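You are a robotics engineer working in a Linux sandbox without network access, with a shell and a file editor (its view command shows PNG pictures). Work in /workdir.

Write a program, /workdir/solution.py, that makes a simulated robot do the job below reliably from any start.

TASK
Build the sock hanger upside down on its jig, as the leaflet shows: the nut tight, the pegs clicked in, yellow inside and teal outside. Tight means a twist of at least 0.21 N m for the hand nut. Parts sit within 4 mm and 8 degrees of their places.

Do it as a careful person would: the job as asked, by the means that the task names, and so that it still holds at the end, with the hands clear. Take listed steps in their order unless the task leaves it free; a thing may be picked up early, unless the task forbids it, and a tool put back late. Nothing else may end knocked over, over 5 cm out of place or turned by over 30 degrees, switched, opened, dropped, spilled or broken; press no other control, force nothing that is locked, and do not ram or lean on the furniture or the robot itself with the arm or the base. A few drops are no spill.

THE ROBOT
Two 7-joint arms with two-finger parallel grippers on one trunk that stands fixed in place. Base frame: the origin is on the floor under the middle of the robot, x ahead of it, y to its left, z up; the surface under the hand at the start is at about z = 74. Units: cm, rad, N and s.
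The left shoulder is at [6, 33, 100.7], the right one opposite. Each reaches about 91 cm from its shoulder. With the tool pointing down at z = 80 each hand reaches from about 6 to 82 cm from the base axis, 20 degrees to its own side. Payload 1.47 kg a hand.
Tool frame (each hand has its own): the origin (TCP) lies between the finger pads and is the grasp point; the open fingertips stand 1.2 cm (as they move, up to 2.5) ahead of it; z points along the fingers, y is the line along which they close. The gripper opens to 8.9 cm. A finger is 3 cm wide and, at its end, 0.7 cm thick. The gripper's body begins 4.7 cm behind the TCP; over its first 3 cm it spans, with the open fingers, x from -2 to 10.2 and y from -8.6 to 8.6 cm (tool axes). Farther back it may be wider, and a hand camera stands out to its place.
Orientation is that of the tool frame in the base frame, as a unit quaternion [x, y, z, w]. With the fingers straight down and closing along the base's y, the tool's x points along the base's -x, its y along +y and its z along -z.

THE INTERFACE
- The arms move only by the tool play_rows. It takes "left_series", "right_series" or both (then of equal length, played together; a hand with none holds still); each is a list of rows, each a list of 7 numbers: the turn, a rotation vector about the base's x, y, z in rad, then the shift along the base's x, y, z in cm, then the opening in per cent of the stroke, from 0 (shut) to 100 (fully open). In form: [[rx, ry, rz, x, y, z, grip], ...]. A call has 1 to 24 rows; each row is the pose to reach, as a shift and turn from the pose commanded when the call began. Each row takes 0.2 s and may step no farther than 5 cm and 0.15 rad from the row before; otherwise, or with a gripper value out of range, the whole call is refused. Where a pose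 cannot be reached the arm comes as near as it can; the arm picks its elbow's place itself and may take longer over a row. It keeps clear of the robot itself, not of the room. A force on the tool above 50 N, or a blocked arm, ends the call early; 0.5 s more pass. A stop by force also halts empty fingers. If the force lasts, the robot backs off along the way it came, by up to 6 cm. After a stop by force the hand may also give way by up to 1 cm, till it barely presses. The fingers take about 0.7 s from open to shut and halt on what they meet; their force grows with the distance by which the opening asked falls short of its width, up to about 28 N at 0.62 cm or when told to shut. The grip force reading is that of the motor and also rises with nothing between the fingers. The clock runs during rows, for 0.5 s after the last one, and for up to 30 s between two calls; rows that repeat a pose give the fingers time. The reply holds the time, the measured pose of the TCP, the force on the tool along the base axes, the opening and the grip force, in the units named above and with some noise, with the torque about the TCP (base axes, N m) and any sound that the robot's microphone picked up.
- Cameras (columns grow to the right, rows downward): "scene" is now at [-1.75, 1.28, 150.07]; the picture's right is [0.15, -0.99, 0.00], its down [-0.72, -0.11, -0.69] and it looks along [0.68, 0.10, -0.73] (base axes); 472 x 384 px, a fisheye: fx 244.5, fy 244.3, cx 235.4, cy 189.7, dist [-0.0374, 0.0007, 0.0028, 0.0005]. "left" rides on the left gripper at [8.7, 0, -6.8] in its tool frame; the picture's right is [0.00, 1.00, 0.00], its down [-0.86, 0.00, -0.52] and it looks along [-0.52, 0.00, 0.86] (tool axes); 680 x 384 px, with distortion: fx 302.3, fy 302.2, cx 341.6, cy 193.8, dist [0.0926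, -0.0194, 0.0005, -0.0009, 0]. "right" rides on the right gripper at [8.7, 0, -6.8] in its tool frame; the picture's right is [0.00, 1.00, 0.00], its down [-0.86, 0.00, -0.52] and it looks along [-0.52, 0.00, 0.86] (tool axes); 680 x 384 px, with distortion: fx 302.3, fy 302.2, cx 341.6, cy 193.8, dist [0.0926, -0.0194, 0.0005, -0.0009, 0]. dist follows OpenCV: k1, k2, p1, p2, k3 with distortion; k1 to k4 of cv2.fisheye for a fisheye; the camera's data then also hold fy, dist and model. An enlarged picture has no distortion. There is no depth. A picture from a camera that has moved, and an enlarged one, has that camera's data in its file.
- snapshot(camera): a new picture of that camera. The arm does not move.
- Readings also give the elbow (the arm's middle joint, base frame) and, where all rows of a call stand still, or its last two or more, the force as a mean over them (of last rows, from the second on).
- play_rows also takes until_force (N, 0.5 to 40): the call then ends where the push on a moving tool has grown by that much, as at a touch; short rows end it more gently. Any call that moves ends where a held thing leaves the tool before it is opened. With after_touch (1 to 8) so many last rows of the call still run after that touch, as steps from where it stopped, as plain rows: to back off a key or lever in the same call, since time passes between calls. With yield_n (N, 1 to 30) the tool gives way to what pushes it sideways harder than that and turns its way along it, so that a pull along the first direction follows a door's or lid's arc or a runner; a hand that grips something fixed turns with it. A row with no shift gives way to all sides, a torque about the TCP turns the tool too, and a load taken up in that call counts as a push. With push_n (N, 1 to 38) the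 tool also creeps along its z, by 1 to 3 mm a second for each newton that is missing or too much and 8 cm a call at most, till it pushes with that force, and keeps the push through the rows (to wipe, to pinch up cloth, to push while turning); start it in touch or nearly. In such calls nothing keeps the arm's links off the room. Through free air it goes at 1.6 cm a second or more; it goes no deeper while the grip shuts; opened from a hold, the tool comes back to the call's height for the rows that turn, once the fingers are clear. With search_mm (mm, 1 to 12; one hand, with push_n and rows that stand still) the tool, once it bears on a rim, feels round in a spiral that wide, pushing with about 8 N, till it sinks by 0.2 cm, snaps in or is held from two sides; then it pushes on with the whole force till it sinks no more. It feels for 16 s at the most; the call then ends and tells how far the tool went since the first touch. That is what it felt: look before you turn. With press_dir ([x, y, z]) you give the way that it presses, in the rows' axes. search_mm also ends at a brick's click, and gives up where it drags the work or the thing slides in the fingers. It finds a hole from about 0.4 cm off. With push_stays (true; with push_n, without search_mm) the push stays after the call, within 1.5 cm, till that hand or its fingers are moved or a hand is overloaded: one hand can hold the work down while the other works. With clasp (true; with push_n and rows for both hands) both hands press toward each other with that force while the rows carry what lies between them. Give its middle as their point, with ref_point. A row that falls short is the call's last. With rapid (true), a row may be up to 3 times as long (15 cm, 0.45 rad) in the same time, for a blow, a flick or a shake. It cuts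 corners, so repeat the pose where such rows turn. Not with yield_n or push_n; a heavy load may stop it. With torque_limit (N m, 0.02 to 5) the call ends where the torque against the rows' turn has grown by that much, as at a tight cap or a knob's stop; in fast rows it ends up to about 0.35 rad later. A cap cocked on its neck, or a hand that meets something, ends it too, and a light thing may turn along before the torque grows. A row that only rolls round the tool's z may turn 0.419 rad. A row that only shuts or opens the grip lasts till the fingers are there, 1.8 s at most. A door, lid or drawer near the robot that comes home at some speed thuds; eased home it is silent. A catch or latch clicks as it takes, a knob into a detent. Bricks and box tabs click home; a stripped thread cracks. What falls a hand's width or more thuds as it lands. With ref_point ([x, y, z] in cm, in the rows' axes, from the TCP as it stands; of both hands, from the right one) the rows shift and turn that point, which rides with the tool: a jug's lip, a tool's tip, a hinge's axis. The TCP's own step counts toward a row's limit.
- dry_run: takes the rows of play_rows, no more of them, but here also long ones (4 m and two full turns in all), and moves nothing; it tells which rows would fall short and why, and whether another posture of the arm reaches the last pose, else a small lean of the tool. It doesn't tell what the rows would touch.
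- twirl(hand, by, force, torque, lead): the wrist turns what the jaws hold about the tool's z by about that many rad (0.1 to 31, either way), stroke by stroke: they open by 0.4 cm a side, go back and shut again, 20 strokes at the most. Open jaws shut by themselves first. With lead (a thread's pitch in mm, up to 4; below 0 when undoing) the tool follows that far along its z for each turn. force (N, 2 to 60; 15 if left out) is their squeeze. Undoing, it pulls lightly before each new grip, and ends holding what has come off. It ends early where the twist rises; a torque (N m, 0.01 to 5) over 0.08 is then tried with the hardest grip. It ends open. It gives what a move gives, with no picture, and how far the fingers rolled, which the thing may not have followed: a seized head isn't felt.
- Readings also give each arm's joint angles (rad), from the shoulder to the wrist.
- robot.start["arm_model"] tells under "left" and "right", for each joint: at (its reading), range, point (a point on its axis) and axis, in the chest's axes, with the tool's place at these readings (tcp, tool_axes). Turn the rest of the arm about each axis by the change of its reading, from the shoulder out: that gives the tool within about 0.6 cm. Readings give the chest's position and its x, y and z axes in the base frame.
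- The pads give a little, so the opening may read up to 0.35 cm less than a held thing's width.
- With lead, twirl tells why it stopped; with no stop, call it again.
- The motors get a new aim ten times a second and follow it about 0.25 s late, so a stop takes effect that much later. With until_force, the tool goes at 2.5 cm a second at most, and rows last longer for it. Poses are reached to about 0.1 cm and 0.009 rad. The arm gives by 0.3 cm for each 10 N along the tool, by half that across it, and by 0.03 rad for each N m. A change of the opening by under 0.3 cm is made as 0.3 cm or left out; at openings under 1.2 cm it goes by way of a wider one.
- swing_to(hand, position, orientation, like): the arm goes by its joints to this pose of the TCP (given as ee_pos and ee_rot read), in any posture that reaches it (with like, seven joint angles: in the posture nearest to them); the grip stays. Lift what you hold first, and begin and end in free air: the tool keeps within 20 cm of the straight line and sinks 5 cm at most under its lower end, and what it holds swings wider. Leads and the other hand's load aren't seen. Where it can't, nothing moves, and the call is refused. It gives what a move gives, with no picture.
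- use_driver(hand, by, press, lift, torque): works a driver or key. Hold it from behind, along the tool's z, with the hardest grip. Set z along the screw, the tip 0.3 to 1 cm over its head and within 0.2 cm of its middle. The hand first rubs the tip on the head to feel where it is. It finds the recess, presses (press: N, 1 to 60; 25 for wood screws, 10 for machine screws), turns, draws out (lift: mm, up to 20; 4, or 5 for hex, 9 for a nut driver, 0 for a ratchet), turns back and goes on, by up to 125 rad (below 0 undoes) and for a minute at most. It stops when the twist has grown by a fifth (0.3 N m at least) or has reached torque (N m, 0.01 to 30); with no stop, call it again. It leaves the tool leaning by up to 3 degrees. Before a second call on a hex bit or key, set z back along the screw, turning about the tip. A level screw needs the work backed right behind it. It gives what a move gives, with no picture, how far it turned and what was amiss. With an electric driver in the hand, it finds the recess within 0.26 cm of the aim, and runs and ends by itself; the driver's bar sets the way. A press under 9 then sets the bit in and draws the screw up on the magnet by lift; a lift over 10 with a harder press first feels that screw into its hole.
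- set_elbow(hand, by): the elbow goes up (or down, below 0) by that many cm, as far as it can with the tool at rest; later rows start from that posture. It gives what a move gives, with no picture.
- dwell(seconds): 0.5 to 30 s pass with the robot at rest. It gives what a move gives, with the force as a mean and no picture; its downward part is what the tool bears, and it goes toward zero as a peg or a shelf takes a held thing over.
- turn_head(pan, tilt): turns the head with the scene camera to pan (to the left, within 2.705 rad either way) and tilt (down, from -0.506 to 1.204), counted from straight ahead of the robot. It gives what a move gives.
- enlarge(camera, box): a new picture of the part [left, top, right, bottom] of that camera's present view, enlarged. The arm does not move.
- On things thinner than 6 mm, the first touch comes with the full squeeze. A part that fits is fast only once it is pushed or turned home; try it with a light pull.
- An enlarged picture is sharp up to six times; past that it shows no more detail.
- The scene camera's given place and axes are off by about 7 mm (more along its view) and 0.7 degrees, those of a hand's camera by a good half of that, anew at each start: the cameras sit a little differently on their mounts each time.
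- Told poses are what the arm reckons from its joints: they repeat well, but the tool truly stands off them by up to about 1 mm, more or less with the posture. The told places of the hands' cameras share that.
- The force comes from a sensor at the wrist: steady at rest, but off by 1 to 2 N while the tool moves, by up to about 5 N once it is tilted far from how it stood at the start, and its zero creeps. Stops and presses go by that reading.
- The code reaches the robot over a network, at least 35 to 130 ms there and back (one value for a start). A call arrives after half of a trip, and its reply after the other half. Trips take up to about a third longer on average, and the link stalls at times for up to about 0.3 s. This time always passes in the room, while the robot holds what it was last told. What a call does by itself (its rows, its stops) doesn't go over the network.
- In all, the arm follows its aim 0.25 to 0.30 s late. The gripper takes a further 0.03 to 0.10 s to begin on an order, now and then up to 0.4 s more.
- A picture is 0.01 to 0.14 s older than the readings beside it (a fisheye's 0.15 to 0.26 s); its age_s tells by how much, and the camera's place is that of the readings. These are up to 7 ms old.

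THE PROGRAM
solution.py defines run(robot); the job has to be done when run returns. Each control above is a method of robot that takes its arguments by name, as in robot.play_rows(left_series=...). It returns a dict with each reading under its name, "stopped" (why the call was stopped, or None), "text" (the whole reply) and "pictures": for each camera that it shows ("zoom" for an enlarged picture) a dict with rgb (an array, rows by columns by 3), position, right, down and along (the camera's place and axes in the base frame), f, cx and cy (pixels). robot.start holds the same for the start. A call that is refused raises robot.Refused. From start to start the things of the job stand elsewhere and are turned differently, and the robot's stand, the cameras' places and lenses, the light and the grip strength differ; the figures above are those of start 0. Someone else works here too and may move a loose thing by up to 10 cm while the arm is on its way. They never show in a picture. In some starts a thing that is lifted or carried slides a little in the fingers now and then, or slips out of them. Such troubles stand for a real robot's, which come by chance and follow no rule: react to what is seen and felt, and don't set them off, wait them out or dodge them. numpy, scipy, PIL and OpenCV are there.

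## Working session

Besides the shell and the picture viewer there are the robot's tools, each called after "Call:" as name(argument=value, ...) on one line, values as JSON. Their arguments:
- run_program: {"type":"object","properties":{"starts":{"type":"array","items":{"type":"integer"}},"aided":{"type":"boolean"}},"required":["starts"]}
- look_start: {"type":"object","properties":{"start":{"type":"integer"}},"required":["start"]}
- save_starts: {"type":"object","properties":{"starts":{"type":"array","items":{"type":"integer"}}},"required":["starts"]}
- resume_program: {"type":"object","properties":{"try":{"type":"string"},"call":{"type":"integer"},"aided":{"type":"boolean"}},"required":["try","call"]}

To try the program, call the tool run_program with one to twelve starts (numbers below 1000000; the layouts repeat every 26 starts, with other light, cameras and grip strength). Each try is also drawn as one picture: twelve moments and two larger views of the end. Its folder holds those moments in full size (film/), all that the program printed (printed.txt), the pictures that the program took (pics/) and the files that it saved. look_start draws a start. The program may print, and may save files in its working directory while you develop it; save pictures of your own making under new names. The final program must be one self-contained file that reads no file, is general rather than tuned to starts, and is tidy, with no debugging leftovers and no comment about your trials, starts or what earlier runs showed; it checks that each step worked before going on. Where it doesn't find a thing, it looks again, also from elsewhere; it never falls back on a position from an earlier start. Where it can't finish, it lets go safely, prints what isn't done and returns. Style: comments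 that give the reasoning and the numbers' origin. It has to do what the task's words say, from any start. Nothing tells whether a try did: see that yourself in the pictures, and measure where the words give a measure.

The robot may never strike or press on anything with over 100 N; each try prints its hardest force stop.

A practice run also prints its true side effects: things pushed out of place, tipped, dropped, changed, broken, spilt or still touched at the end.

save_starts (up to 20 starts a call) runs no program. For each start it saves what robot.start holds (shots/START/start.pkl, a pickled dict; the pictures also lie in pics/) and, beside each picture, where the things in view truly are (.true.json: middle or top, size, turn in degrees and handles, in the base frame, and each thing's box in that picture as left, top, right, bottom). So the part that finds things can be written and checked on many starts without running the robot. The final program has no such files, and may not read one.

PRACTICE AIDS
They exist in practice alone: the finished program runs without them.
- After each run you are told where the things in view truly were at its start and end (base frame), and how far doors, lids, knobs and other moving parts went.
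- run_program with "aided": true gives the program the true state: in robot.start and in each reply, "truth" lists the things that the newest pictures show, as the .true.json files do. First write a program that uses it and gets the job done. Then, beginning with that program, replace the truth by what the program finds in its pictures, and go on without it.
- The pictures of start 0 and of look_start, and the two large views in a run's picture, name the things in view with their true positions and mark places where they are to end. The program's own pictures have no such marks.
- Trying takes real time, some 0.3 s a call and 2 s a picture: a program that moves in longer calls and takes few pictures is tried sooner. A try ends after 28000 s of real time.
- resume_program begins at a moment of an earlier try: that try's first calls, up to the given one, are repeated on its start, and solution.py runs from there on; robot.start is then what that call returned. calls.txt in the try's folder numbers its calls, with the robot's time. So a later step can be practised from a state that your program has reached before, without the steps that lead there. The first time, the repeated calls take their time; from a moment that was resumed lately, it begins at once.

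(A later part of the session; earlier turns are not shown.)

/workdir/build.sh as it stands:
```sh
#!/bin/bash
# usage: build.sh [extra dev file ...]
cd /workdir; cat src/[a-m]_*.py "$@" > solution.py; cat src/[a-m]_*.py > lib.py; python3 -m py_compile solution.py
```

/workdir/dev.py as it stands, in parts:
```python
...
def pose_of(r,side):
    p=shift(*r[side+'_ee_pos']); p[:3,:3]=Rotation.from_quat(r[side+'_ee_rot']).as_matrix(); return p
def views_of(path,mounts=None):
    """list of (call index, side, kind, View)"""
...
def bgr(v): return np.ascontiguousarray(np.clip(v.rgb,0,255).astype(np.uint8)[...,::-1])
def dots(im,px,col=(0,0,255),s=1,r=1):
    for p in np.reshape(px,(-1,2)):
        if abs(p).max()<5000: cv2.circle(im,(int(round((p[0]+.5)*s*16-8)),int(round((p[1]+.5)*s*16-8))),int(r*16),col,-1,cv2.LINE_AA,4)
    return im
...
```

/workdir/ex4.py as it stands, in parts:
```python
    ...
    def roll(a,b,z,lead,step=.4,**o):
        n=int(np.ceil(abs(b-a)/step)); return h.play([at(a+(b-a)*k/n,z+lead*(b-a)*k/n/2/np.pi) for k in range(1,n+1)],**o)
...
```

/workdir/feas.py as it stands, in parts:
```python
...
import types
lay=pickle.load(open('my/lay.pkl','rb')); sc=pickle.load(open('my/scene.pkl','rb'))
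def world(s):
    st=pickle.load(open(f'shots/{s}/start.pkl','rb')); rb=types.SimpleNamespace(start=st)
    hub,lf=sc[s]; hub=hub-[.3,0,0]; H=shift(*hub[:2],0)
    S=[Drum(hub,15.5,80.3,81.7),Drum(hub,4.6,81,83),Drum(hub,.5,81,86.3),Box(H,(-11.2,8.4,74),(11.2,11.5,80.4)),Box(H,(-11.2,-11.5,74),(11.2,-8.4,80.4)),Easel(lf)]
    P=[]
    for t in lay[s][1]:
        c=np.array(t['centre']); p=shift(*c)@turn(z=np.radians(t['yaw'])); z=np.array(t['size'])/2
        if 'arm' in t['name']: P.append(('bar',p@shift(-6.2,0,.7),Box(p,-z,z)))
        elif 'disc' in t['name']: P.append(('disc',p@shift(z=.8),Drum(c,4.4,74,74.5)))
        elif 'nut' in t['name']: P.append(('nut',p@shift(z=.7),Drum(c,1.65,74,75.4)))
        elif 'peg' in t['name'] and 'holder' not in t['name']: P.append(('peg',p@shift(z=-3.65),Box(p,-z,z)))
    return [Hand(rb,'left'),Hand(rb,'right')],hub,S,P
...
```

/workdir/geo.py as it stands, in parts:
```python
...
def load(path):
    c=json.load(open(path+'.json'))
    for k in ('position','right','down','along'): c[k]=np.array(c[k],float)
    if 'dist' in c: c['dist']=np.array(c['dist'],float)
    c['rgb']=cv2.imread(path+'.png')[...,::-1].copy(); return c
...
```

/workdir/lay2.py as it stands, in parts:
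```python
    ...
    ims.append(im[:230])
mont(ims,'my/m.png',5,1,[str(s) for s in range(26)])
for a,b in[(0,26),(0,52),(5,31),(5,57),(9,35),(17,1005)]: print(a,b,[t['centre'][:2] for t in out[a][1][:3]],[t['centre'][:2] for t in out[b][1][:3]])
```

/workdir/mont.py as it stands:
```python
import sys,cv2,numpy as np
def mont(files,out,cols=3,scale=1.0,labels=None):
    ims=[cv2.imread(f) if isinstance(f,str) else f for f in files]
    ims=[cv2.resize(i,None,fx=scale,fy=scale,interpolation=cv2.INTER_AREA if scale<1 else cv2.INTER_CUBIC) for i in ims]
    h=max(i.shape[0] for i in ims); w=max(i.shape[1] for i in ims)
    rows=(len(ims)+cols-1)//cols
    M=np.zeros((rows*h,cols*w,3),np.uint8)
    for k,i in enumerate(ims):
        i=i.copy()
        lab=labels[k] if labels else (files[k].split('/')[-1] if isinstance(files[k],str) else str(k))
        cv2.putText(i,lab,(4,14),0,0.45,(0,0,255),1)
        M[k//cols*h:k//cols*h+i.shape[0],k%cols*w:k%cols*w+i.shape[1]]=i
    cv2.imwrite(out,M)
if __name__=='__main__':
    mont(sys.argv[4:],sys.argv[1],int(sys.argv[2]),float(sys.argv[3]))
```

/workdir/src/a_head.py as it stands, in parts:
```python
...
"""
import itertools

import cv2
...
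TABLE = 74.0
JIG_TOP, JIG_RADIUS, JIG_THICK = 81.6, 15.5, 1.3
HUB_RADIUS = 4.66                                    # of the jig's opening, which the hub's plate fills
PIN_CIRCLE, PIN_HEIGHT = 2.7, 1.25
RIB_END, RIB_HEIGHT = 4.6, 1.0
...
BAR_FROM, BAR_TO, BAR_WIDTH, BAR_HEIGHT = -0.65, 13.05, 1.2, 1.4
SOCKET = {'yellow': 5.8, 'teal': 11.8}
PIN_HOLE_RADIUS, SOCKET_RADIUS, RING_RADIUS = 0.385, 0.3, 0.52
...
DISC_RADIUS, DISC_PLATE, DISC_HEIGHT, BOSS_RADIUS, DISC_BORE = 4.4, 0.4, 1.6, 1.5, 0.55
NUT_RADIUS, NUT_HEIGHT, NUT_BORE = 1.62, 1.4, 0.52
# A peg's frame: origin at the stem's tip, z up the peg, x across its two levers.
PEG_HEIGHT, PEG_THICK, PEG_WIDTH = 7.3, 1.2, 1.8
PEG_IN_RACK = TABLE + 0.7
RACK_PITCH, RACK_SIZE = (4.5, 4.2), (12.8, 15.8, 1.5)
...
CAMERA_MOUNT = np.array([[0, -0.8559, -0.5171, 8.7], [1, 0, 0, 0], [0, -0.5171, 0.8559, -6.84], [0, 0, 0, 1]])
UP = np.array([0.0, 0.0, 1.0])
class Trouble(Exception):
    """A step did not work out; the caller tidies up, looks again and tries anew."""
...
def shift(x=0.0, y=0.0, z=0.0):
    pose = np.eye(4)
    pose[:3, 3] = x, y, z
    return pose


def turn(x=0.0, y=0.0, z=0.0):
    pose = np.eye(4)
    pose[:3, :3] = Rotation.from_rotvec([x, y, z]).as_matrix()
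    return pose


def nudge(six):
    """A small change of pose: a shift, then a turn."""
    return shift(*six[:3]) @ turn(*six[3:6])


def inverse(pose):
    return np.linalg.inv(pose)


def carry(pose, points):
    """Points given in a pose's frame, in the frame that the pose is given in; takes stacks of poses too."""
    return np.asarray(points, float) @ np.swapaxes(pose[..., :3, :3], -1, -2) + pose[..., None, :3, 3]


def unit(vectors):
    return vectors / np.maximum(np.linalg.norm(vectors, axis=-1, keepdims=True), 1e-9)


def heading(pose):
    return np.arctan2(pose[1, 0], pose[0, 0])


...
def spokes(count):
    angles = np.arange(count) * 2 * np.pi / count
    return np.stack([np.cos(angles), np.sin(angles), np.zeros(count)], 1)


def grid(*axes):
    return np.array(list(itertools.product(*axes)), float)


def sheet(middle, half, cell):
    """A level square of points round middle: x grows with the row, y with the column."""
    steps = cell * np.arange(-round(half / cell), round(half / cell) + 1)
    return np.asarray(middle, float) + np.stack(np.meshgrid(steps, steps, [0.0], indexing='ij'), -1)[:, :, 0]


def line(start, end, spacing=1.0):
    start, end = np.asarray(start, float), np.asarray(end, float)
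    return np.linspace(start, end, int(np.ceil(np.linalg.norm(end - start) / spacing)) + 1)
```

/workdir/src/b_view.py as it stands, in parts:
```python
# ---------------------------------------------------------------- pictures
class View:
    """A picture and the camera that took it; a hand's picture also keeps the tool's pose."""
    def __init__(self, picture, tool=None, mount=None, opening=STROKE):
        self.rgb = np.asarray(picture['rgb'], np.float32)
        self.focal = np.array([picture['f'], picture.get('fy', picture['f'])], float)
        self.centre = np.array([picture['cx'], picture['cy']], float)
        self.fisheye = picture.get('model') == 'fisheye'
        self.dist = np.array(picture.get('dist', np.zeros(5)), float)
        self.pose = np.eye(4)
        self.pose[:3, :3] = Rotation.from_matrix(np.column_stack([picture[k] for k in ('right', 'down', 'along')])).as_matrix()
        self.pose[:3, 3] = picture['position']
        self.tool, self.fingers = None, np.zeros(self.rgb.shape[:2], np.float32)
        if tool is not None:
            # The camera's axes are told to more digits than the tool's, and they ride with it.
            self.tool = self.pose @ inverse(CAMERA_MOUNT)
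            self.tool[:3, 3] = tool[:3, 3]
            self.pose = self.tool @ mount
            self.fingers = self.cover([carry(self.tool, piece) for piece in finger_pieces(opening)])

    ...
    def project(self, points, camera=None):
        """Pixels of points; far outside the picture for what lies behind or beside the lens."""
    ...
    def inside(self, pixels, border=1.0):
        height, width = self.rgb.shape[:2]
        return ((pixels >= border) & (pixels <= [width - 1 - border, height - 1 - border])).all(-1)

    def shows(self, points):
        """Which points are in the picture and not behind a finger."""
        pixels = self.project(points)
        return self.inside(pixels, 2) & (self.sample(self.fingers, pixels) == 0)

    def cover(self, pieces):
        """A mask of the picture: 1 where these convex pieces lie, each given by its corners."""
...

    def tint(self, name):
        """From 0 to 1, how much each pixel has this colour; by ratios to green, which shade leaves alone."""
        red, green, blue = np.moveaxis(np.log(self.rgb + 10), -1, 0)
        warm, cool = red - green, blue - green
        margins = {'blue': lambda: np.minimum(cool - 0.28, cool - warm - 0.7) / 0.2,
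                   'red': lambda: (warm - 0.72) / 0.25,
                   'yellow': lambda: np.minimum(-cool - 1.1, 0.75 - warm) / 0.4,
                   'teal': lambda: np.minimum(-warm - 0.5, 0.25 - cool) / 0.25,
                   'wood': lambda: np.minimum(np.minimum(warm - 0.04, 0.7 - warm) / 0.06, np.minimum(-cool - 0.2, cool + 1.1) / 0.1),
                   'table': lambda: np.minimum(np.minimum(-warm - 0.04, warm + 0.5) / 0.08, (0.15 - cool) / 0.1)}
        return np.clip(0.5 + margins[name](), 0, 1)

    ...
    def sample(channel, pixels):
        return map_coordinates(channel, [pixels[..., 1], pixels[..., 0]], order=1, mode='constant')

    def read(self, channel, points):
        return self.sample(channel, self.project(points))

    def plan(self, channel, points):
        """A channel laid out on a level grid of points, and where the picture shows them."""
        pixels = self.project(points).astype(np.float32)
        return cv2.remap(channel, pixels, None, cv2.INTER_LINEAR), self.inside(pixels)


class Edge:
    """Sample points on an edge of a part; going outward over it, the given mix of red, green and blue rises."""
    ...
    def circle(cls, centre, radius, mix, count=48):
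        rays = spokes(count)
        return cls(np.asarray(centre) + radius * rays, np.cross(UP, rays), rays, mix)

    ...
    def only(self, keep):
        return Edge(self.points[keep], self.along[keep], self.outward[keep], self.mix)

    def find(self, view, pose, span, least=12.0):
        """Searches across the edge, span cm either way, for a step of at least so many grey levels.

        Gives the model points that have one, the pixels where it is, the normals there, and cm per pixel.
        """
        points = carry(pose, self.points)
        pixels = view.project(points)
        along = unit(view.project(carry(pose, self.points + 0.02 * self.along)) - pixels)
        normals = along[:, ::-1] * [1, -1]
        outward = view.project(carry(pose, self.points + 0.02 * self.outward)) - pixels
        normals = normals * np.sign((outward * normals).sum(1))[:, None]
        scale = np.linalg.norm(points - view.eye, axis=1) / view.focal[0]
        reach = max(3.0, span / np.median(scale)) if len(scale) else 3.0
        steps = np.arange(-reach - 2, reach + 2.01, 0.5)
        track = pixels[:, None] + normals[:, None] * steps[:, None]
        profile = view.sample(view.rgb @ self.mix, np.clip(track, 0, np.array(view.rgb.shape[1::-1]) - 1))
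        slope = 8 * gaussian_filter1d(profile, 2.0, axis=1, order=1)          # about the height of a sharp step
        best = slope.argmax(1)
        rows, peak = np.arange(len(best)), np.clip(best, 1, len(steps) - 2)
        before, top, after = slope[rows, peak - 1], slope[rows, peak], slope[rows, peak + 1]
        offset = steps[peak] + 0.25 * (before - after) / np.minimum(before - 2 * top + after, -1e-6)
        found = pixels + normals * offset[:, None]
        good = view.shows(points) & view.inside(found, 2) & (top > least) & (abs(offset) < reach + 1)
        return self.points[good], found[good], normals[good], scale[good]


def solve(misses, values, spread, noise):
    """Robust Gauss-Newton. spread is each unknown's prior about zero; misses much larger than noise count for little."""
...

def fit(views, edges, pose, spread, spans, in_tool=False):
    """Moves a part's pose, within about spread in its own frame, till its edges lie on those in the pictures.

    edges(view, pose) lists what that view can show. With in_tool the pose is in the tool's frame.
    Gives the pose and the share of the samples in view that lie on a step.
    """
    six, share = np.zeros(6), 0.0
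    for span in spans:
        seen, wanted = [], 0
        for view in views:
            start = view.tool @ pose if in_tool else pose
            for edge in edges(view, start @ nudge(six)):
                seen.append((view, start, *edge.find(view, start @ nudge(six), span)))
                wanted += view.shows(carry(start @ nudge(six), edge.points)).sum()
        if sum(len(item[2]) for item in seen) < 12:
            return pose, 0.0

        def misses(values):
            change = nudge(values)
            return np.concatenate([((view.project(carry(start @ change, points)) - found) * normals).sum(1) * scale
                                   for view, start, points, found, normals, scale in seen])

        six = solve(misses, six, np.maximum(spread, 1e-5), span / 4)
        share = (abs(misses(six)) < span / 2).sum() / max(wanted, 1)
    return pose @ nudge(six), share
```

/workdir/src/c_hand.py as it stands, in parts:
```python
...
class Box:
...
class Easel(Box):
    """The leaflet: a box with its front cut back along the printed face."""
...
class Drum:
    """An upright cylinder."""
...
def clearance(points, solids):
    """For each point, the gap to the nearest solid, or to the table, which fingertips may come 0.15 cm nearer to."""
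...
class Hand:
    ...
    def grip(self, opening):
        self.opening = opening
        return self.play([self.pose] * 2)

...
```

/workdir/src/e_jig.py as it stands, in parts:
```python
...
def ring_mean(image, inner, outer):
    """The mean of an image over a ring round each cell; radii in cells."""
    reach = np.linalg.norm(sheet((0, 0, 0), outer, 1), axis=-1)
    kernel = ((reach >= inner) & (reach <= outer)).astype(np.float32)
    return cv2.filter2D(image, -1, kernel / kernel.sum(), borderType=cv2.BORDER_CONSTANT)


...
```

```bash
cd /workdir && python3 - <<'EOF'
s=open('src/a_head.py').read()
s=s.replace("import itertools\n","import copy\nimport itertools\n")
s=s.replace('''JIG_TOP, JIG_RADIUS, JIG_THICK = 81.6, 15.5, 1.3
HUB_RADIUS = 4.66                                    # of the jig's opening, which the hub's plate fills
''','''JIG_TOP, JIG_RADIUS, JIG_THICK = 81.65, 15.5, 1.3
HUB_RADIUS = 4.68                                    # of the jig's opening; the hub lies flush in it and can spin
''')
s=s.replace('''PEG_HEIGHT, PEG_THICK, PEG_WIDTH = 7.3, 1.2, 1.8
''','''PEG_HEIGHT, PEG_THICK, PEG_PLUG = 7.3, 1.2, 0.8
''')
s=s.replace('''def inverse(pose):''','''def shifts(offsets):
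    poses = np.tile(np.eye(4), (len(offsets), 1, 1))
    poses[:, :3, 3] = offsets
    return poses


def turns(vectors):
    poses = np.tile(np.eye(4), (len(vectors), 1, 1))
    poses[:, :3, :3] = Rotation.from_rotvec(vectors).as_matrix()
    return poses


def inverse(pose):''')
open('src/a_head.py','w').write(s)

s=open('src/b_view.py').read()
s=s.replace("self.tool, self.fingers = None,","self.tool, self.hidden = None,").replace("self.fingers = self.cover(","self.hidden = self.cover(")
s=s.replace('''        """Which points are in the picture and not behind a finger."""''','''        """Which points are in the picture and not hidden."""''').replace("self.sample(self.fingers, pixels)","self.sample(self.hidden, pixels)")
s=s.replace('''    def tint(self, name):''','''    def behind(self, pieces, border=2):
        """The same picture, with what lies behind these pieces counted as hidden, as what is behind the fingers is."""
        view = copy.copy(self)
        view.hidden = np.maximum(self.hidden, cv2.dilate(self.cover(pieces), np.ones((2 * border + 1,) * 2)))
        return view

    def tint(self, name):''')
s=s.replace('''        pixels = self.project(points).astype(np.float32)
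        return cv2.remap(channel, pixels, None, cv2.INTER_LINEAR), self.inside(pixels)''','''        pixels = self.project(points).astype(np.float32)
        shown = self.inside(pixels) & (cv2.remap(self.hidden, pixels, None, cv2.INTER_LINEAR) == 0)
        return cv2.remap(channel, pixels, None, cv2.INTER_LINEAR), shown''')
i=s.index("def fit(views")
s=s[:i]+'''def fit(views, edges, pose, spread, spans, frame=None):
    """Moves a thing's pose till its edges lie on those in the pictures; edges(view, pose) lists what a view can show.

    spread is the shift and turn to be expected in the given frame, by default along the base's axes at the pose.
    Gives the pose, and for each kind of edge that is in view the share of its samples that lie on a step.
    """
    frame = shift(*pose[:3, 3]) if frame is None else frame
    local, six = inverse(frame) @ pose, np.zeros(6)
    for span in spans:
        seen, place = [], frame @ nudge(six) @ local
        for view in views:
            for index, edge in enumerate(edges(view, place)):
                seen.append((view, index, view.shows(carry(place, edge.points)).sum(), *edge.find(view, place, span)))
        if sum(len(item[3]) for item in seen) < 10:
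            return pose, np.zeros(1)

        def misses(values):
            moved = frame @ nudge(values) @ local
            return [((view.project(carry(moved, points)) - found) * normals).sum(1) * scale
                    for view, _, _, points, found, normals, scale in seen]

        six = solve(lambda values: np.concatenate(misses(values)), six, np.maximum(spread, 1e-5), span / 4)
    kinds = [item[1] for item in seen]
    wanted = np.bincount(kinds, [item[2] for item in seen])
    met = np.bincount(kinds, [(abs(miss) < max(span, 0.12)).sum() for miss in misses(six)])
    return frame @ nudge(six) @ local, (met / np.maximum(wanted, 1))[wanted >= min(8, wanted.max())]


'''
s=s.replace('''        points = carry(pose, self.points)
        pixels = view.project(points)
''','''        points = carry(pose, self.points)
        pixels = view.project(points)
''')
open('src/b_view.py','w').write(s)
EOF
cat > src/d_parts.py <<'EOF'
# ---------------------------------------------------------------- the loose parts
def barrel(radius, low, high, count=24):
    return np.vstack([radius * spokes(count) + z * UP for z in (low, high)])


def rounded_box(low, high, cut):
    corners, middle = grid(*zip(low, high)), np.add(low, high) / 2
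    return np.vstack([corners - cut * np.sign(corners - middle) * (1 - axis) for axis in np.eye(3)])


def prism(*corners):
    """A piece of a peg, from its outline in x and z."""
    return np.array([(x, y, z) for x, z in corners for y in (-PEG_THICK / 2, PEG_THICK / 2)])


class Kind:
    """A part's shape and looks.

    pieces are convex, each given by its corners. Going outward over the part's outline the mix of red, green and blue
    rises. circles are the edges of holes and rings in its upper face. pinches are the ways to take it, each as the
    point between the pads, the line along which they close, the width, and a cost.
    """

    def __init__(self, name, tint, mix, pieces, circles, pinches, spacing=0.2):
        self.name, self.tint, self.mix, self.pieces, self.circles, self.pinches = name, tint, mix, pieces, circles, pinches
        self.spacing = spacing
        self.corners = np.vstack(pieces)
        self.low, self.high = self.corners.min(0), self.corners.max(0)
        self.middle = (self.low + self.high) / 2

    def at(self, pose):
        return [carry(pose, piece) for piece in self.pieces]

    def outline(self, view, pose):
        eye = carry(inverse(pose), [view.eye])[0]
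        axes = pose[:3, :3].T @ view.pose[:3, :3]
        points, along, inner = [], [], []
        for piece in self.pieces:
            local = (piece - eye) @ axes
            hull = piece[cv2.convexHull((local[:, :2] / np.maximum(local[:, 2:], 0.1)).astype(np.float32), returnPoints=False)[:, 0]]
            sides = np.roll(hull, -1, 0) - hull
            reach = np.r_[0, np.cumsum(np.linalg.norm(sides, axis=1))]
            marks = np.arange(self.spacing / 2, reach[-1], self.spacing)
            which = np.searchsorted(reach, marks) - 1
            along.append(unit(sides[which]))
            points.append(hull[which] + along[-1] * (marks - reach[which])[:, None])
            inner.append(points[-1] - piece.mean(0))
        points, along, inner = np.vstack(points), np.vstack(along), np.vstack(inner)
        outward = unit(np.cross(along, points - eye))
        outward *= np.sign((outward * inner).sum(1))[:, None]
        beyond = points + outward * 2.5 * np.linalg.norm(points - eye, axis=1)[:, None] / view.focal[0]
        return Edge(points, along, outward, self.mix).only(view.read(view.cover(self.at(pose)), carry(pose, beyond)) < 0.5)

    def edges(self, view, pose):
        facing = unit(view.eye - carry(pose, [self.middle])[0]) @ pose[:3, 2] > 0.3
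        return [self.outline(view, pose)] + (self.circles if facing else [])

    def resting(self, point, turned, level):
        """The pose, turned so, with its middle over the point and its lowest corner on the level."""
        pose = turned @ shift(*-self.middle)
        return shift(point[0], point[1], level - carry(pose, self.corners)[:, 2].min()) @ pose


X, Y = np.eye(3)[:2]
RINGS = {'yellow': Edge.circle((SOCKET['yellow'], 0, 0), RING_RADIUS, (0, 0, 1), 24),
         'teal': Edge.circle((SOCKET['teal'], 0, 0), RING_RADIUS, (1, 0, 0), 24)}
# A bar is best held just outside the hub's ribs: near the hole, so that a push on the pin has little leverage on the grip.
BAR = Kind('bar', None, (-0.7, 0, -0.7), [rounded_box((BAR_FROM, -BAR_WIDTH / 2, -BAR_HEIGHT), (BAR_TO, BAR_WIDTH / 2, 0), 0.12)],
           [Edge.circle((0, 0, 0), PIN_HOLE_RADIUS, (1, 0, 0), 24), *RINGS.values()],
           [((x, 0, -BAR_HEIGHT / 2), axis, width, 0.12 * abs(x - 4.5))
            for x in np.arange(0.5, 13) for axis, width in ((Y, BAR_WIDTH), (UP, BAR_HEIGHT))], spacing=0.5)
DISC = Kind('disc', 'blue', (0.7, 0, -0.7),
            [barrel(DISC_RADIUS, -DISC_HEIGHT, DISC_PLATE - DISC_HEIGHT, 48), barrel(BOSS_RADIUS, -DISC_HEIGHT, 0)],
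            [Edge.circle((0, 0, 0), DISC_BORE, (0, 0, 1), 24)],
            [((0, 0, -0.7), axis, 2 * BOSS_RADIUS, 0) for axis in spokes(24)[:12]], spacing=0.4)
NUT = Kind('nut', 'red', (-0.7, 0.7, 0), [barrel(NUT_RADIUS, -NUT_HEIGHT, 0)], [Edge.circle((0, 0, 0), NUT_BORE, (1, 0, 0), 24)],
           [((0, 0, -NUT_HEIGHT / 2), axis, 2 * NUT_RADIUS, 0) for axis in spokes(24)[:12]] + [((0, 0, -NUT_HEIGHT / 2), UP, NUT_HEIGHT, 0)])
# Plug, collar, rod, the two levers, and the jaws with their nearly parallel waist.
PEG_PIECES = [barrel(0.275, 0, PEG_PLUG, 12), barrel(0.55, PEG_PLUG, 1.3, 16), barrel(0.18, 1.3, 4.4, 8),
              *[prism((side * 0.92, 1.78), (side * 0.7, 1.75), (side * 0.28, 4.45), (side * 0.61, 4.45)) for side in (-1, 1)],
              prism((-0.61, 4.4), (-0.57, 6.0), (-0.3, PEG_HEIGHT), (0.3, PEG_HEIGHT), (0.57, 6.0), (0.61, 4.4))]
PEG_PINCHES = [((x, 0, 5.4), Y, PEG_THICK, 0.7 * abs(x)) for x in (0, -0.5, 0.5, -1, 1)] + [((0, 0, 5.2), X, 1.2, 1.5)]
PEGS = {tint: Kind(tint + ' peg', tint, mix, PEG_PIECES, [], PEG_PINCHES)
        for tint, mix in (('yellow', (-0.4, 0, 1)), ('teal', (1, -0.6, 0)))}


class Part:
    """A part and where it is; range is how far the camera was that saw it there."""

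    def __init__(self, kind, pose, range=0.0):
        self.kind, self.pose, self.range = kind, pose, range

    @property
    def middle(self):
        return carry(self.pose, [self.kind.middle])[0]

    @property
    def upright(self):
        return self.pose[2, 2] > 0.9

    def pieces(self):
        return self.kind.at(self.pose)

    def solids(self):
        if self.kind in (DISC, NUT) and self.upright:
            return [Drum(piece.mean(0), np.ptp(piece[:, 0]) / 2, piece[:, 2].min(), piece[:, 2].max()) for piece in self.pieces()]
        return [Box(self.pose, self.kind.low, self.kind.high)]


EOF
cat >> src/e_jig.py <<'EOF'
HUB_RIM = Edge.circle((0, 0, 0), HUB_RADIUS, (1, 0, 0), 72)
JIG_RIM = Edge.circle((0, 0, 0), JIG_RADIUS, (-3, 3, 0), 160)


def calibrate(views, centre):
    """How a camera truly sits on its hand, and the hub's centre, from pictures of the two rims taken at different spins."""
    values = np.zeros(8)
    for span in (2.0, 0.8, 0.3, 0.12):
        seen = []
        for view in views:
            view.pose = view.tool @ CAMERA_MOUNT @ nudge(values)
            seen += [(view, *edge.find(view, shift(*centre) @ shift(*values[6:]), span)) for edge in (HUB_RIM, JIG_RIM)]

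        def misses(values):
            mount, middle = CAMERA_MOUNT @ nudge(values), centre + [*values[6:], 0]
            return np.concatenate([((view.project(points + middle, view.tool @ mount) - found) * normals).sum(1) * scale
                                   for view, points, found, normals, scale in seen])

        # The mounts are said to be off by about 0.4 cm and 0.4 degrees.
        values = solve(misses, values, [0.3, 0.3, 0.5, 0.007, 0.007, 0.007, 2, 2], span / 4)
    if (abs(misses(values)) < 0.1).sum() < 60 * len(views):
        raise Trouble('the rims of the hub and the jig are not where they seemed')
    for view in views:
        view.pose = view.tool @ CAMERA_MOUNT @ nudge(values)
    return CAMERA_MOUNT @ nudge(values), centre + [*values[6:], 0]


def hub_heading(views, centre):
    """The heading of one of the six pins: pins and ribs are the only places where the blue plate is not plain."""
    marks = np.vstack([grid([3.8, 4.0, 4.2, 4.4], [-0.9, -0.7, 0.7, 0.9], [0.3, 0.6, 0.9]),
                       barrel(0.3, 0.4, PIN_HEIGHT - 0.15, 12) + PIN_CIRCLE * X])
    angles = np.arange(720) * np.pi / 360
    score = np.zeros(720)
    for view in views:
        blue = cv2.GaussianBlur(np.log(view.rgb[..., 2] + 10), (0, 0), 0.04 * view.focal[0] / np.linalg.norm(view.eye - centre))
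        steep = np.hypot(*np.gradient(blue)) * cv2.erode((view.tint('blue') > 0.5).astype(np.float32), np.ones((7, 7)))
        score += view.read(steep, carry(shift(*centre) @ turns(angles[:, None] * UP), marks)).mean(1)
    return angles[gaussian_filter1d(score.reshape(6, 120).sum(0), 3, mode='wrap').argmax()]


EOF
cat > src/f_spot.py <<'EOF'
# ---------------------------------------------------------------- finding the loose parts in a picture
def ground(view, level, cell):
    """Points on a level, as far as the picture is sharp enough there."""
    height = view.eye[2] - level
    ahead = view.pose[:3, 2] * height / max(-view.pose[2, 2], 0.7)
    return sheet([*(view.eye + ahead)[:2], level], min(1.5 * height, 42), cell)


def peaks(score, least, apart):
    """The places of a score's highest values, at least so many cells apart."""
    tops = np.argwhere((score >= least) & (score == cv2.dilate(score, np.ones((2 * apart + 1,) * 2))))
    return sorted(map(tuple, tops), key=lambda cell: -score[cell])


def settle(view, kind, pose, span):
    """Fits a part that rests on something level; gives it, or None if its edges are not there."""
    middle = carry(pose, [kind.middle])[0]
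    spin = 0 if kind in (DISC, NUT) else 0.2
    pose, shares = fit([view], kind.edges, pose, [span, span, 0, 0, 0, spin], (span, span / 2.5, 0.12), shift(*middle))
    return Part(kind, pose, np.linalg.norm(middle - view.eye)) if shares[0] > 0.4 and shares.mean() > 0.4 else None


def spot_round(view, kind, level):
    """The disc or the nut: a spot of its colour and size, with none of that colour round it."""
    cell, radius = 0.3, kind.high[0]
    points = ground(view, level + (0.4 if kind is DISC else 0.9), cell)
    tint, shown = view.plan(view.tint(kind.tint), points)
    shown = shown.astype(np.float32)
    share = ring_mean(shown, 0, radius / cell)
    score = ring_mean(tint * shown, 0, radius / cell) / np.maximum(share, 0.55) - 2 * ring_mean(tint * shown, radius / cell + 1, radius / cell + 5)
    parts = [settle(view, kind, kind.resting(points[cell], np.eye(4), level), 0.8) for cell in peaks(score, 0.5, 12)[:2]]
    return [part for part in parts if part]


def whiteness(view):
    return np.log(view.rgb.min(-1) + 10)


def ridges(view, level):
    """White strips as long as a bar and darker on both sides all along: their middles and headings, best first."""
    cell = 0.3
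    points = ground(view, level + BAR_HEIGHT / 2, cell)
    white, shown = view.plan(whiteness(view), points)
    size, side, length = white.shape[::-1], round(1.7 / cell), round(11 / cell)
    best, headings = np.zeros(white.shape, np.float32), np.zeros(white.shape)
    for angle in np.arange(36) * np.pi / 36:
        # In the turned plan, a strip with this heading runs down the columns.
        spin = cv2.getRotationMatrix2D(((size[0] - 1) / 2,) * 2, -np.degrees(angle), 1.0)
        seen = cv2.blur(cv2.warpAffine(shown.astype(np.float32), spin, size), (1, 7)) > 0.99
        strip = np.where(seen, cv2.blur(cv2.warpAffine(white, spin, size), (3, 7)), np.nan)
        ridge = strip - np.fmax(np.roll(strip, side, 1), np.roll(strip, -side, 1))
        known = np.isfinite(ridge)
        share = cv2.blur(known.astype(np.float32), (1, length))
        score = cv2.erode(np.where(known, ridge, 9).astype(np.float32), np.ones((length, 1))) * share * (share > 0.55)
        score = cv2.warpAffine(score, spin, size, flags=cv2.INTER_NEAREST | cv2.WARP_INVERSE_MAP)
        headings[score > best] = angle
        best = np.maximum(best, score)
    return [(points[cell], headings[cell]) for cell in peaks(best, 0.07, 3)]


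def bar_marks(view, poses):
    """For each pose, how plainly a bar's ends are there, and its two rings and its hole."""
    red, green, blue = np.moveaxis(np.log(view.rgb + 10), -1, 0)

    def contrast(channel, here, there):
        values = [carry(poses, points) for points in (here, there)]
        rise = view.read(channel, values[0]).mean(-1) - view.read(channel, values[1]).mean(-1)
        return np.clip(rise / 0.3, -0.5, 1) * view.shows(values[0]).all(-1) * view.shows(values[1]).all(-1)

    white, ring = whiteness(view), 0.4 * spokes(8)
    ends = sum(contrast(white, [(x - out * 0.15, 0, -0.5)], [(x + out * 0.9, 0, -0.7)]) for x, out in ((BAR_FROM, -1), (BAR_TO, 1)))
    marks = [contrast(channel, ring * size + x * X, np.array([x - 1.1, x - 0.9] if x else [0.9, 1.1])[:, None] * X)
             for channel, x, size in ((red - blue, SOCKET['yellow'], 1), (green - red, SOCKET['teal'], 1), (-green, 0, 0.5))]
    return ends, np.array(marks)


def spot_bars(view, level):
    parts = []
    for point, angle in ridges(view, level)[:14]:
        if clearance(point[None], [solid for part in parts for solid in part.solids()])[0] < 0.5:
            continue
        trials = grid(np.arange(-5, 5.1, 0.2), [-0.25, 0, 0.25], [-0.04, 0, 0.04], [0, np.pi])
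        poses = shift(*point) @ turn(z=angle) @ shifts(trials[:, :3] * [1, 1, 0]) @ turns(trials[:, 2:].sum(1)[:, None] * UP) @ shift(*-BAR.middle)
        ends, marks = bar_marks(view, poses)
        best = (ends + marks.sum(0)).argmax()
        if marks[:2, best].max() > 0.4 and marks[:, best].sum() + ends[best] > 1.8:
            part = settle(view, BAR, poses[best], 0.45)
            parts += [part] if part else []
    return parts


def rack_slots():
    """Each hole of the rack in its frame, with the colour of its peg."""
    return [(shift(i * RACK_PITCH[0], j * RACK_PITCH[1]), 'yellow' if j < 0 else 'teal') for j in (-1.5, -0.5, 0.5, 1.5) for i in (-1, 0, 1)]


def spot_rack(view, slots):
    """The rack's pose at the height of the pegs' tips, from those pegs that are still in it and from its wooden board."""
    cell = 0.3
    points = ground(view, PEG_IN_RACK, cell)
    stands = {}
    for name in PEGS:
        tint = view.tint(name)
        layers = [view.plan(tint, points + z * UP) for z in (2.0, 3.2, 4.4, 5.6, 6.8)]
        stands[name] = cv2.blur(np.mean([layer * shown for layer, shown in layers], 0) ** 2, (3, 3))
    table, shown = view.plan(view.tint('table'), points + (TABLE + RACK_SIZE[2] - PEG_IN_RACK) * UP)
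    table = cv2.blur(np.where(shown, table, 0.5).astype(np.float32), (3, 3))
    board = grid([-1, -0.5, 0, 0.5, 1], [-1, 1], [0]), grid([-1, 1], [-0.6, 0, 0.6], [0])
    terms = [(stands[name], slot[:3, 3], 1.0) for slot, name in slots]
    terms += [(table, point * (np.array(RACK_SIZE) / 2 + offset), 0.1 * np.sign(offset)) for point in np.vstack(board) for offset in (-0.7, 1.5)]
    reach = round(13 / cell)
    likely = sum(stands.values()) > 0.4
    if not likely.any():
        return None
    low, high = np.maximum(np.argwhere(likely).min(0) - reach, 0), np.argwhere(likely).max(0) + reach
    high = np.minimum(high, len(points))
    padded = {id(image): np.pad(image, reach) for image, _, _ in terms}
    best = (-np.inf, None)
    for angle in np.arange(120) * np.pi / 60:
        score = 0
        for image, point, weight in terms:
            row, column = np.round(carry(turn(z=angle), [point])[0, :2] / cell).astype(int) + reach
            score = score + weight * padded[id(image)][low[0] + row:high[0] + row, low[1] + column:high[1] + column]
        if score.max() > best[0]:
            best = score.max(), shift(*points[tuple(low + np.unravel_index(score.argmax(), score.shape))]) @ turn(z=angle)
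    rack = best[1]
    seen = [view.read(view.tint(name), carry(rack @ slot, line(2 * UP, 6.8 * UP))).mean() for slot, name in slots]
    return rack if np.mean(seen) > 0.72 else None


EOF
./build.sh; cat > t.py <<'EOF'
from dev import *
import time,geo
L,V=views_of('runs/008_start0/log.pkl')
for side in ('left','right'):
    vs=[v for i,s,k,v in V if s==side]
    for name,sel in (('all',vs),('full',vs[::2]),('zoom',vs[1::2])):
        m,c=calibrate(vs if name=='zoom' else sel,np.array([51.5,-1.5,JIG_TOP])); print(side,name,c,(inverse(CAMERA_MOUNT)@m)[:3,3],np.degrees(hub_heading(sel,c)),[round(np.degrees(hub_heading([v],c)),1) for v in sel])
lay=pickle.load(open('my/lay.pkl','rb')); sc=pickle.load(open('my/scene.pkl','rb')); ims=[]
for s in range(26):
  st=pickle.load(open(f'shots/{s}/start.pkl','rb')); hub,lf=sc[s]
  for side in ('left','right'):
    v=View(st['pictures'][side],pose_of(st,side),CAMERA_MOUNT)
    E=Easel(lf)
    v=v.behind([hub+barrel(16,-1.3,0,48),carry(lf,np.vstack([grid([-1,20],[-22,22],[0]),grid([13,20],[-22,22],[27.5])]))])
    t=time.time(); P=spot_bars(v,TABLE); t1=time.time(); P+=spot_round(v,DISC,TABLE)+spot_round(v,NUT,TABLE); t2=time.time(); rack=spot_rack(v,rack_slots()); t3=time.time()
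    if rack is not None: P+=[Part(PEGS[n],rack@sl) for sl,n in rack_slots()]
    o=[]
    for p in P:
        T=min(lay[s][1],key=lambda t:np.linalg.norm(t['centre']-p.middle)); d=np.linalg.norm(T['centre']-p.middle)
        if 'peg' in p.kind.name and d>2: continue
        o.append(f"{p.kind.name[0]}{d:.1f}"+(f"/{(np.degrees(heading(p.pose))-T['yaw']+180)%360-180:.0f}" if p.kind is BAR or p is P[-12:][0] else ''))
    print(s,side,' '.join(o),'| %.1f %.1f %.1f'%(t1-t,t2-t1,t3-t2))
    im=bgr(v); im[v.hidden>0]//=2
    for p in P:
        for e in p.kind.edges(v,p.pose): dots(im,v.project(carry(p.pose,e.points)),r=.6)
    if s<8: ims.append(im)
mont(ims,'my/m.png',4,.7)
EOF
python3 t.py
```

```text
left all [50.959 -0.915 81.65 ] [ 0.101  0.055 -0.434] 30.5 [np.float64(30.0), np.float64(29.0), np.float64(32.0), np.float64(32.5), np.float64(25.5), np.float64(29.5)]
left full [50.953 -0.91  81.65 ] [ 0.118  0.087 -0.425] 30.5 [np.float64(30.0), np.float64(32.0), np.float64(26.0)]
left zoom [50.959 -0.915 81.65 ] [ 0.101  0.055 -0.434] 30.5 [np.float64(29.0), np.float64(32.5), np.float64(29.5)]
right all [50.941 -1.005 81.65 ] [0.007 0.277 0.498] 29.499999999999996 [np.float64(30.5), np.float64(30.5), np.float64(28.5), np.float64(28.5), np.float64(31.0), np.float64(30.0)]
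right full [50.942 -1.011 81.65 ] [0.025 0.288 0.494] 29.499999999999996 [np.float64(30.5), np.float64(28.5), np.float64(31.0)]
right zoom [50.941 -1.005 81.65 ] [0.007 0.277 0.498] 29.499999999999996 [np.float64(30.5), np.float64(28.5), np.float64(30.0)]
0 left b0.4/-1 b0.4/0 b0.5/0 b0.4/0 b0.6/-0 y0.6/-1 y0.5 y0.5 y0.5 y0.4 y0.5 t0.5 t0.4 | 0.6 0.0 0.2
0 right d0.4 n0.5 y0.6/2 y0.5 y0.5 y0.5 y0.4 y0.3 t0.5 t0.3 | 0.2 0.1 0.2
1 left d0.2 y0.3/1 y0.3 y0.3 y0.3 y0.3 y0.4 t0.4 t0.4 | 0.5 0.1 0.2
1 right b1.1/-0 d1.0 n1.1 y0.9/1 y0.9 y0.8 y0.9 y0.8 y0.7 t0.8 t0.7 | 0.4 0.1 0.2
2 left y0.6/-0 y0.7 y0.7 y0.7 y0.7 y0.6 t0.6 t0.6 | 0.6 0.0 0.2
2 right d0.4/-163 n0.2 | 0.3 0.1 0.2
3 left  | 0.4 0.0 0.2
3 right b1.2/1 d0.5 | 0.4 0.1 0.2
4 left b0.6/1 b0.6/-0 d0.5 y0.7/-0 y0.7 y0.7 y0.7 y0.7 y0.7 t0.7 t0.8 | 0.5 0.1 0.2
4 right d0.5 n0.5 y0.4/-0 y0.4 y0.4 y0.4 y0.4 y0.4 t0.5 t0.4 | 0.4 0.1 0.2
5 left b0.3/-1 b0.5/0 b0.5/-1 n0.3 y0.8/-1 y0.8 y0.8 y0.7 y0.7 y0.7 t0.7 t0.8 | 0.6 0.1 0.2
5 right d0.7 n0.5 y0.7/2 y0.7 y0.9 y0.4 y0.6 y0.7 t0.4 t0.4 | 0.4 0.1 0.2
6 left b0.6/-1 b0.6/-1 d0.3 y0.3/-1 y0.4 y0.4 y0.3 y0.4 y0.4 t0.2 t0.3 | 0.4 0.1 0.2
6 right d0.3/-144 n0.4 | 0.3 0.1 0.2
7 left b1.0/1 y0.8/1 y0.8 y0.8 y0.9 y0.9 y0.8 t1.0 t0.9 | 0.7 0.0 0.2
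7 right b1.2/-0 d1.0 n0.9 y0.7/1 y0.7 y0.6 y0.7 y0.6 y0.6 t0.6 t0.6 | 0.6 0.1 0.3
8 left b0.5/-1 b0.5/0 b0.5/0 b0.4/-0 b0.5/-0 | 0.3 0.0 0.1
8 right b1.0/-1 d0.1 n0.5 | 0.5 0.1 0.2
9 left b0.2/0 d1.0 y1.2/-2 y1.2 y1.3 y1.1 y1.0 y1.1 t0.9 t0.9 t1.0 | 0.7 0.1 0.2
9 right d0.9 n0.7 y0.7/1 y0.7 y0.7 y0.7 y0.7 y0.7 t0.7 t0.7 t0.8 | 0.5 0.1 0.3
10 left y0.5/1 y0.6 y0.6 y0.5 y0.6 y0.7 t0.5 t0.6 | 0.7 0.0 0.2
10 right d0.4 n0.3 y0.9/4 y1.0 y1.1 y0.7 y0.8 y1.0 t0.4 t0.6 | 0.5 0.1 0.3
11 left b0.5/-1 b0.6/-1 y0.5/0 y0.5 y0.6 y0.6 y0.5 y0.6 t0.6 t0.6 | 0.5 0.0 0.2
11 right b0.4/0 d1.0 n0.8 y0.8/0 y0.7 y0.8 y0.8 y0.8 y0.8 t0.8 t0.8 | 0.5 0.1 0.3
12 left b0.3/0 b0.5/-0 b0.4/0 | 0.3 0.0 0.1
12 right b0.4/0 d0.6 n0.4 y0.3/2 y0.4 y0.5 y0.4 y0.5 y0.5 t0.4 t0.5 | 0.5 0.1 0.3
13 left b0.4/-0 b0.3/-0 b0.4/-0 b0.6/-0 d0.3 d0.3 y0.3/1 y0.3 y0.2 y0.3 y0.2 y0.2 t0.2 t0.2 | 0.5 0.1 0.3
13 right b0.4/-1 n1.2 y0.8/-2 y1.0 y1.1 y1.0 y1.1 y1.2 t1.1 t1.2 | 0.7 0.1 0.3
14 left b0.6/-1 b0.3/-1 b0.4/-1 b0.0/-0 b0.3/-0 | 0.6 0.0 0.2
14 right d0.6 n0.4 y0.2/1 y0.1 y0.1 y0.1 y0.1 y0.1 t0.1 t0.1 | 0.7 0.1 0.3
15 left b0.4/-0 b0.2/1 b0.2/-0 | 0.3 0.1 0.2
15 right d0.2 n0.3 y0.3/-1 y0.3 y0.2 y0.3 y0.2 y0.1 t0.3 t0.2 | 0.4 0.1 0.2
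16 left b0.4/-0 b0.4/-0 b0.3/-0 y1.0/-1 y1.1 y1.2 y0.9 y1.0 y1.0 t0.9 t1.0 | 0.5 0.0 0.2
16 right b0.5/1 d0.8 n0.7 y0.3/-1 y0.2 y0.2 y0.3 y0.3 y0.3 t0.4 t0.4 | 0.2 0.1 0.2
17 left b0.2/0 b0.0/-0 b0.2/0 | 0.3 0.0 0.1
17 right d0.1 n0.2 y0.3/-0 y0.4 y0.4 y0.3 y0.3 y0.4 t0.3 t0.3 | 0.3 0.1 0.2
18 left b0.4/0 b0.3/-1 b0.5/-1 b0.6/0 | 0.5 0.1 0.2
18 right n0.5 y1.1/-0 y1.1 y1.1 y1.1 y1.1 y1.0 t1.1 t1.1 | 0.3 0.1 0.2
19 left b1.2/0 n0.5 | 0.1 0.1 0.2
19 right b0.1/-1 b0.1/-0 d0.4 n0.1 y0.4/-2 y0.4 y0.5 y0.3 y0.3 y0.5 t0.2 t0.2 | 0.2 0.1 0.3
20 left b0.4/0 b0.3/1 b0.2/-0 b0.2/0 y0.7/1 y0.8 y0.9 y0.7 y0.7 y0.9 t0.7 t0.7 | 0.6 0.0 0.2
20 right d0.8 n0.9 y1.0/1 y0.9 y0.7 y0.9 y0.8 y0.7 t0.9 t0.7 | 0.9 0.1 0.3
21 left b0.4/-0 b0.3/-0 b0.4/-0 | 0.4 0.0 0.2
21 right b0.6/179 n0.4 y0.6/-1 y0.7 y0.8 y0.6 y0.7 y0.7 t0.5 t0.6 | 0.7 0.1 0.3
22 left b0.5/0 b0.3/-0 b0.3/0 y0.5/-1 y0.5 y0.5 y0.4 y0.4 y0.4 t0.4 t0.4 | 0.8 0.0 0.3
22 right d0.9/70 n0.8 | 0.4 0.1 0.3
23 left b0.1/0 b0.2/-0 b0.2/-0 b0.3/0 | 0.3 0.0 0.1
23 right b0.9/1 d0.6 | 0.1 0.1 0.3
24 left b0.5/1 b1.0/-179 b0.4/1 d0.5 | 0.4 0.1 0.2
24 right d0.1 y0.1/0 y0.2 y0.1 y0.1 y0.2 y0.1 t0.2 t0.2 | 0.6 0.1 0.3
25 left b0.3/-1 b0.4/-0 b0.5/-0 | 0.4 0.0 0.2
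25 right d0.7 n0.4 y0.3/0 y0.3 y0.3 y0.3 y0.3 y0.3 t0.3 t0.3 | 0.5 0.1 0.3
```

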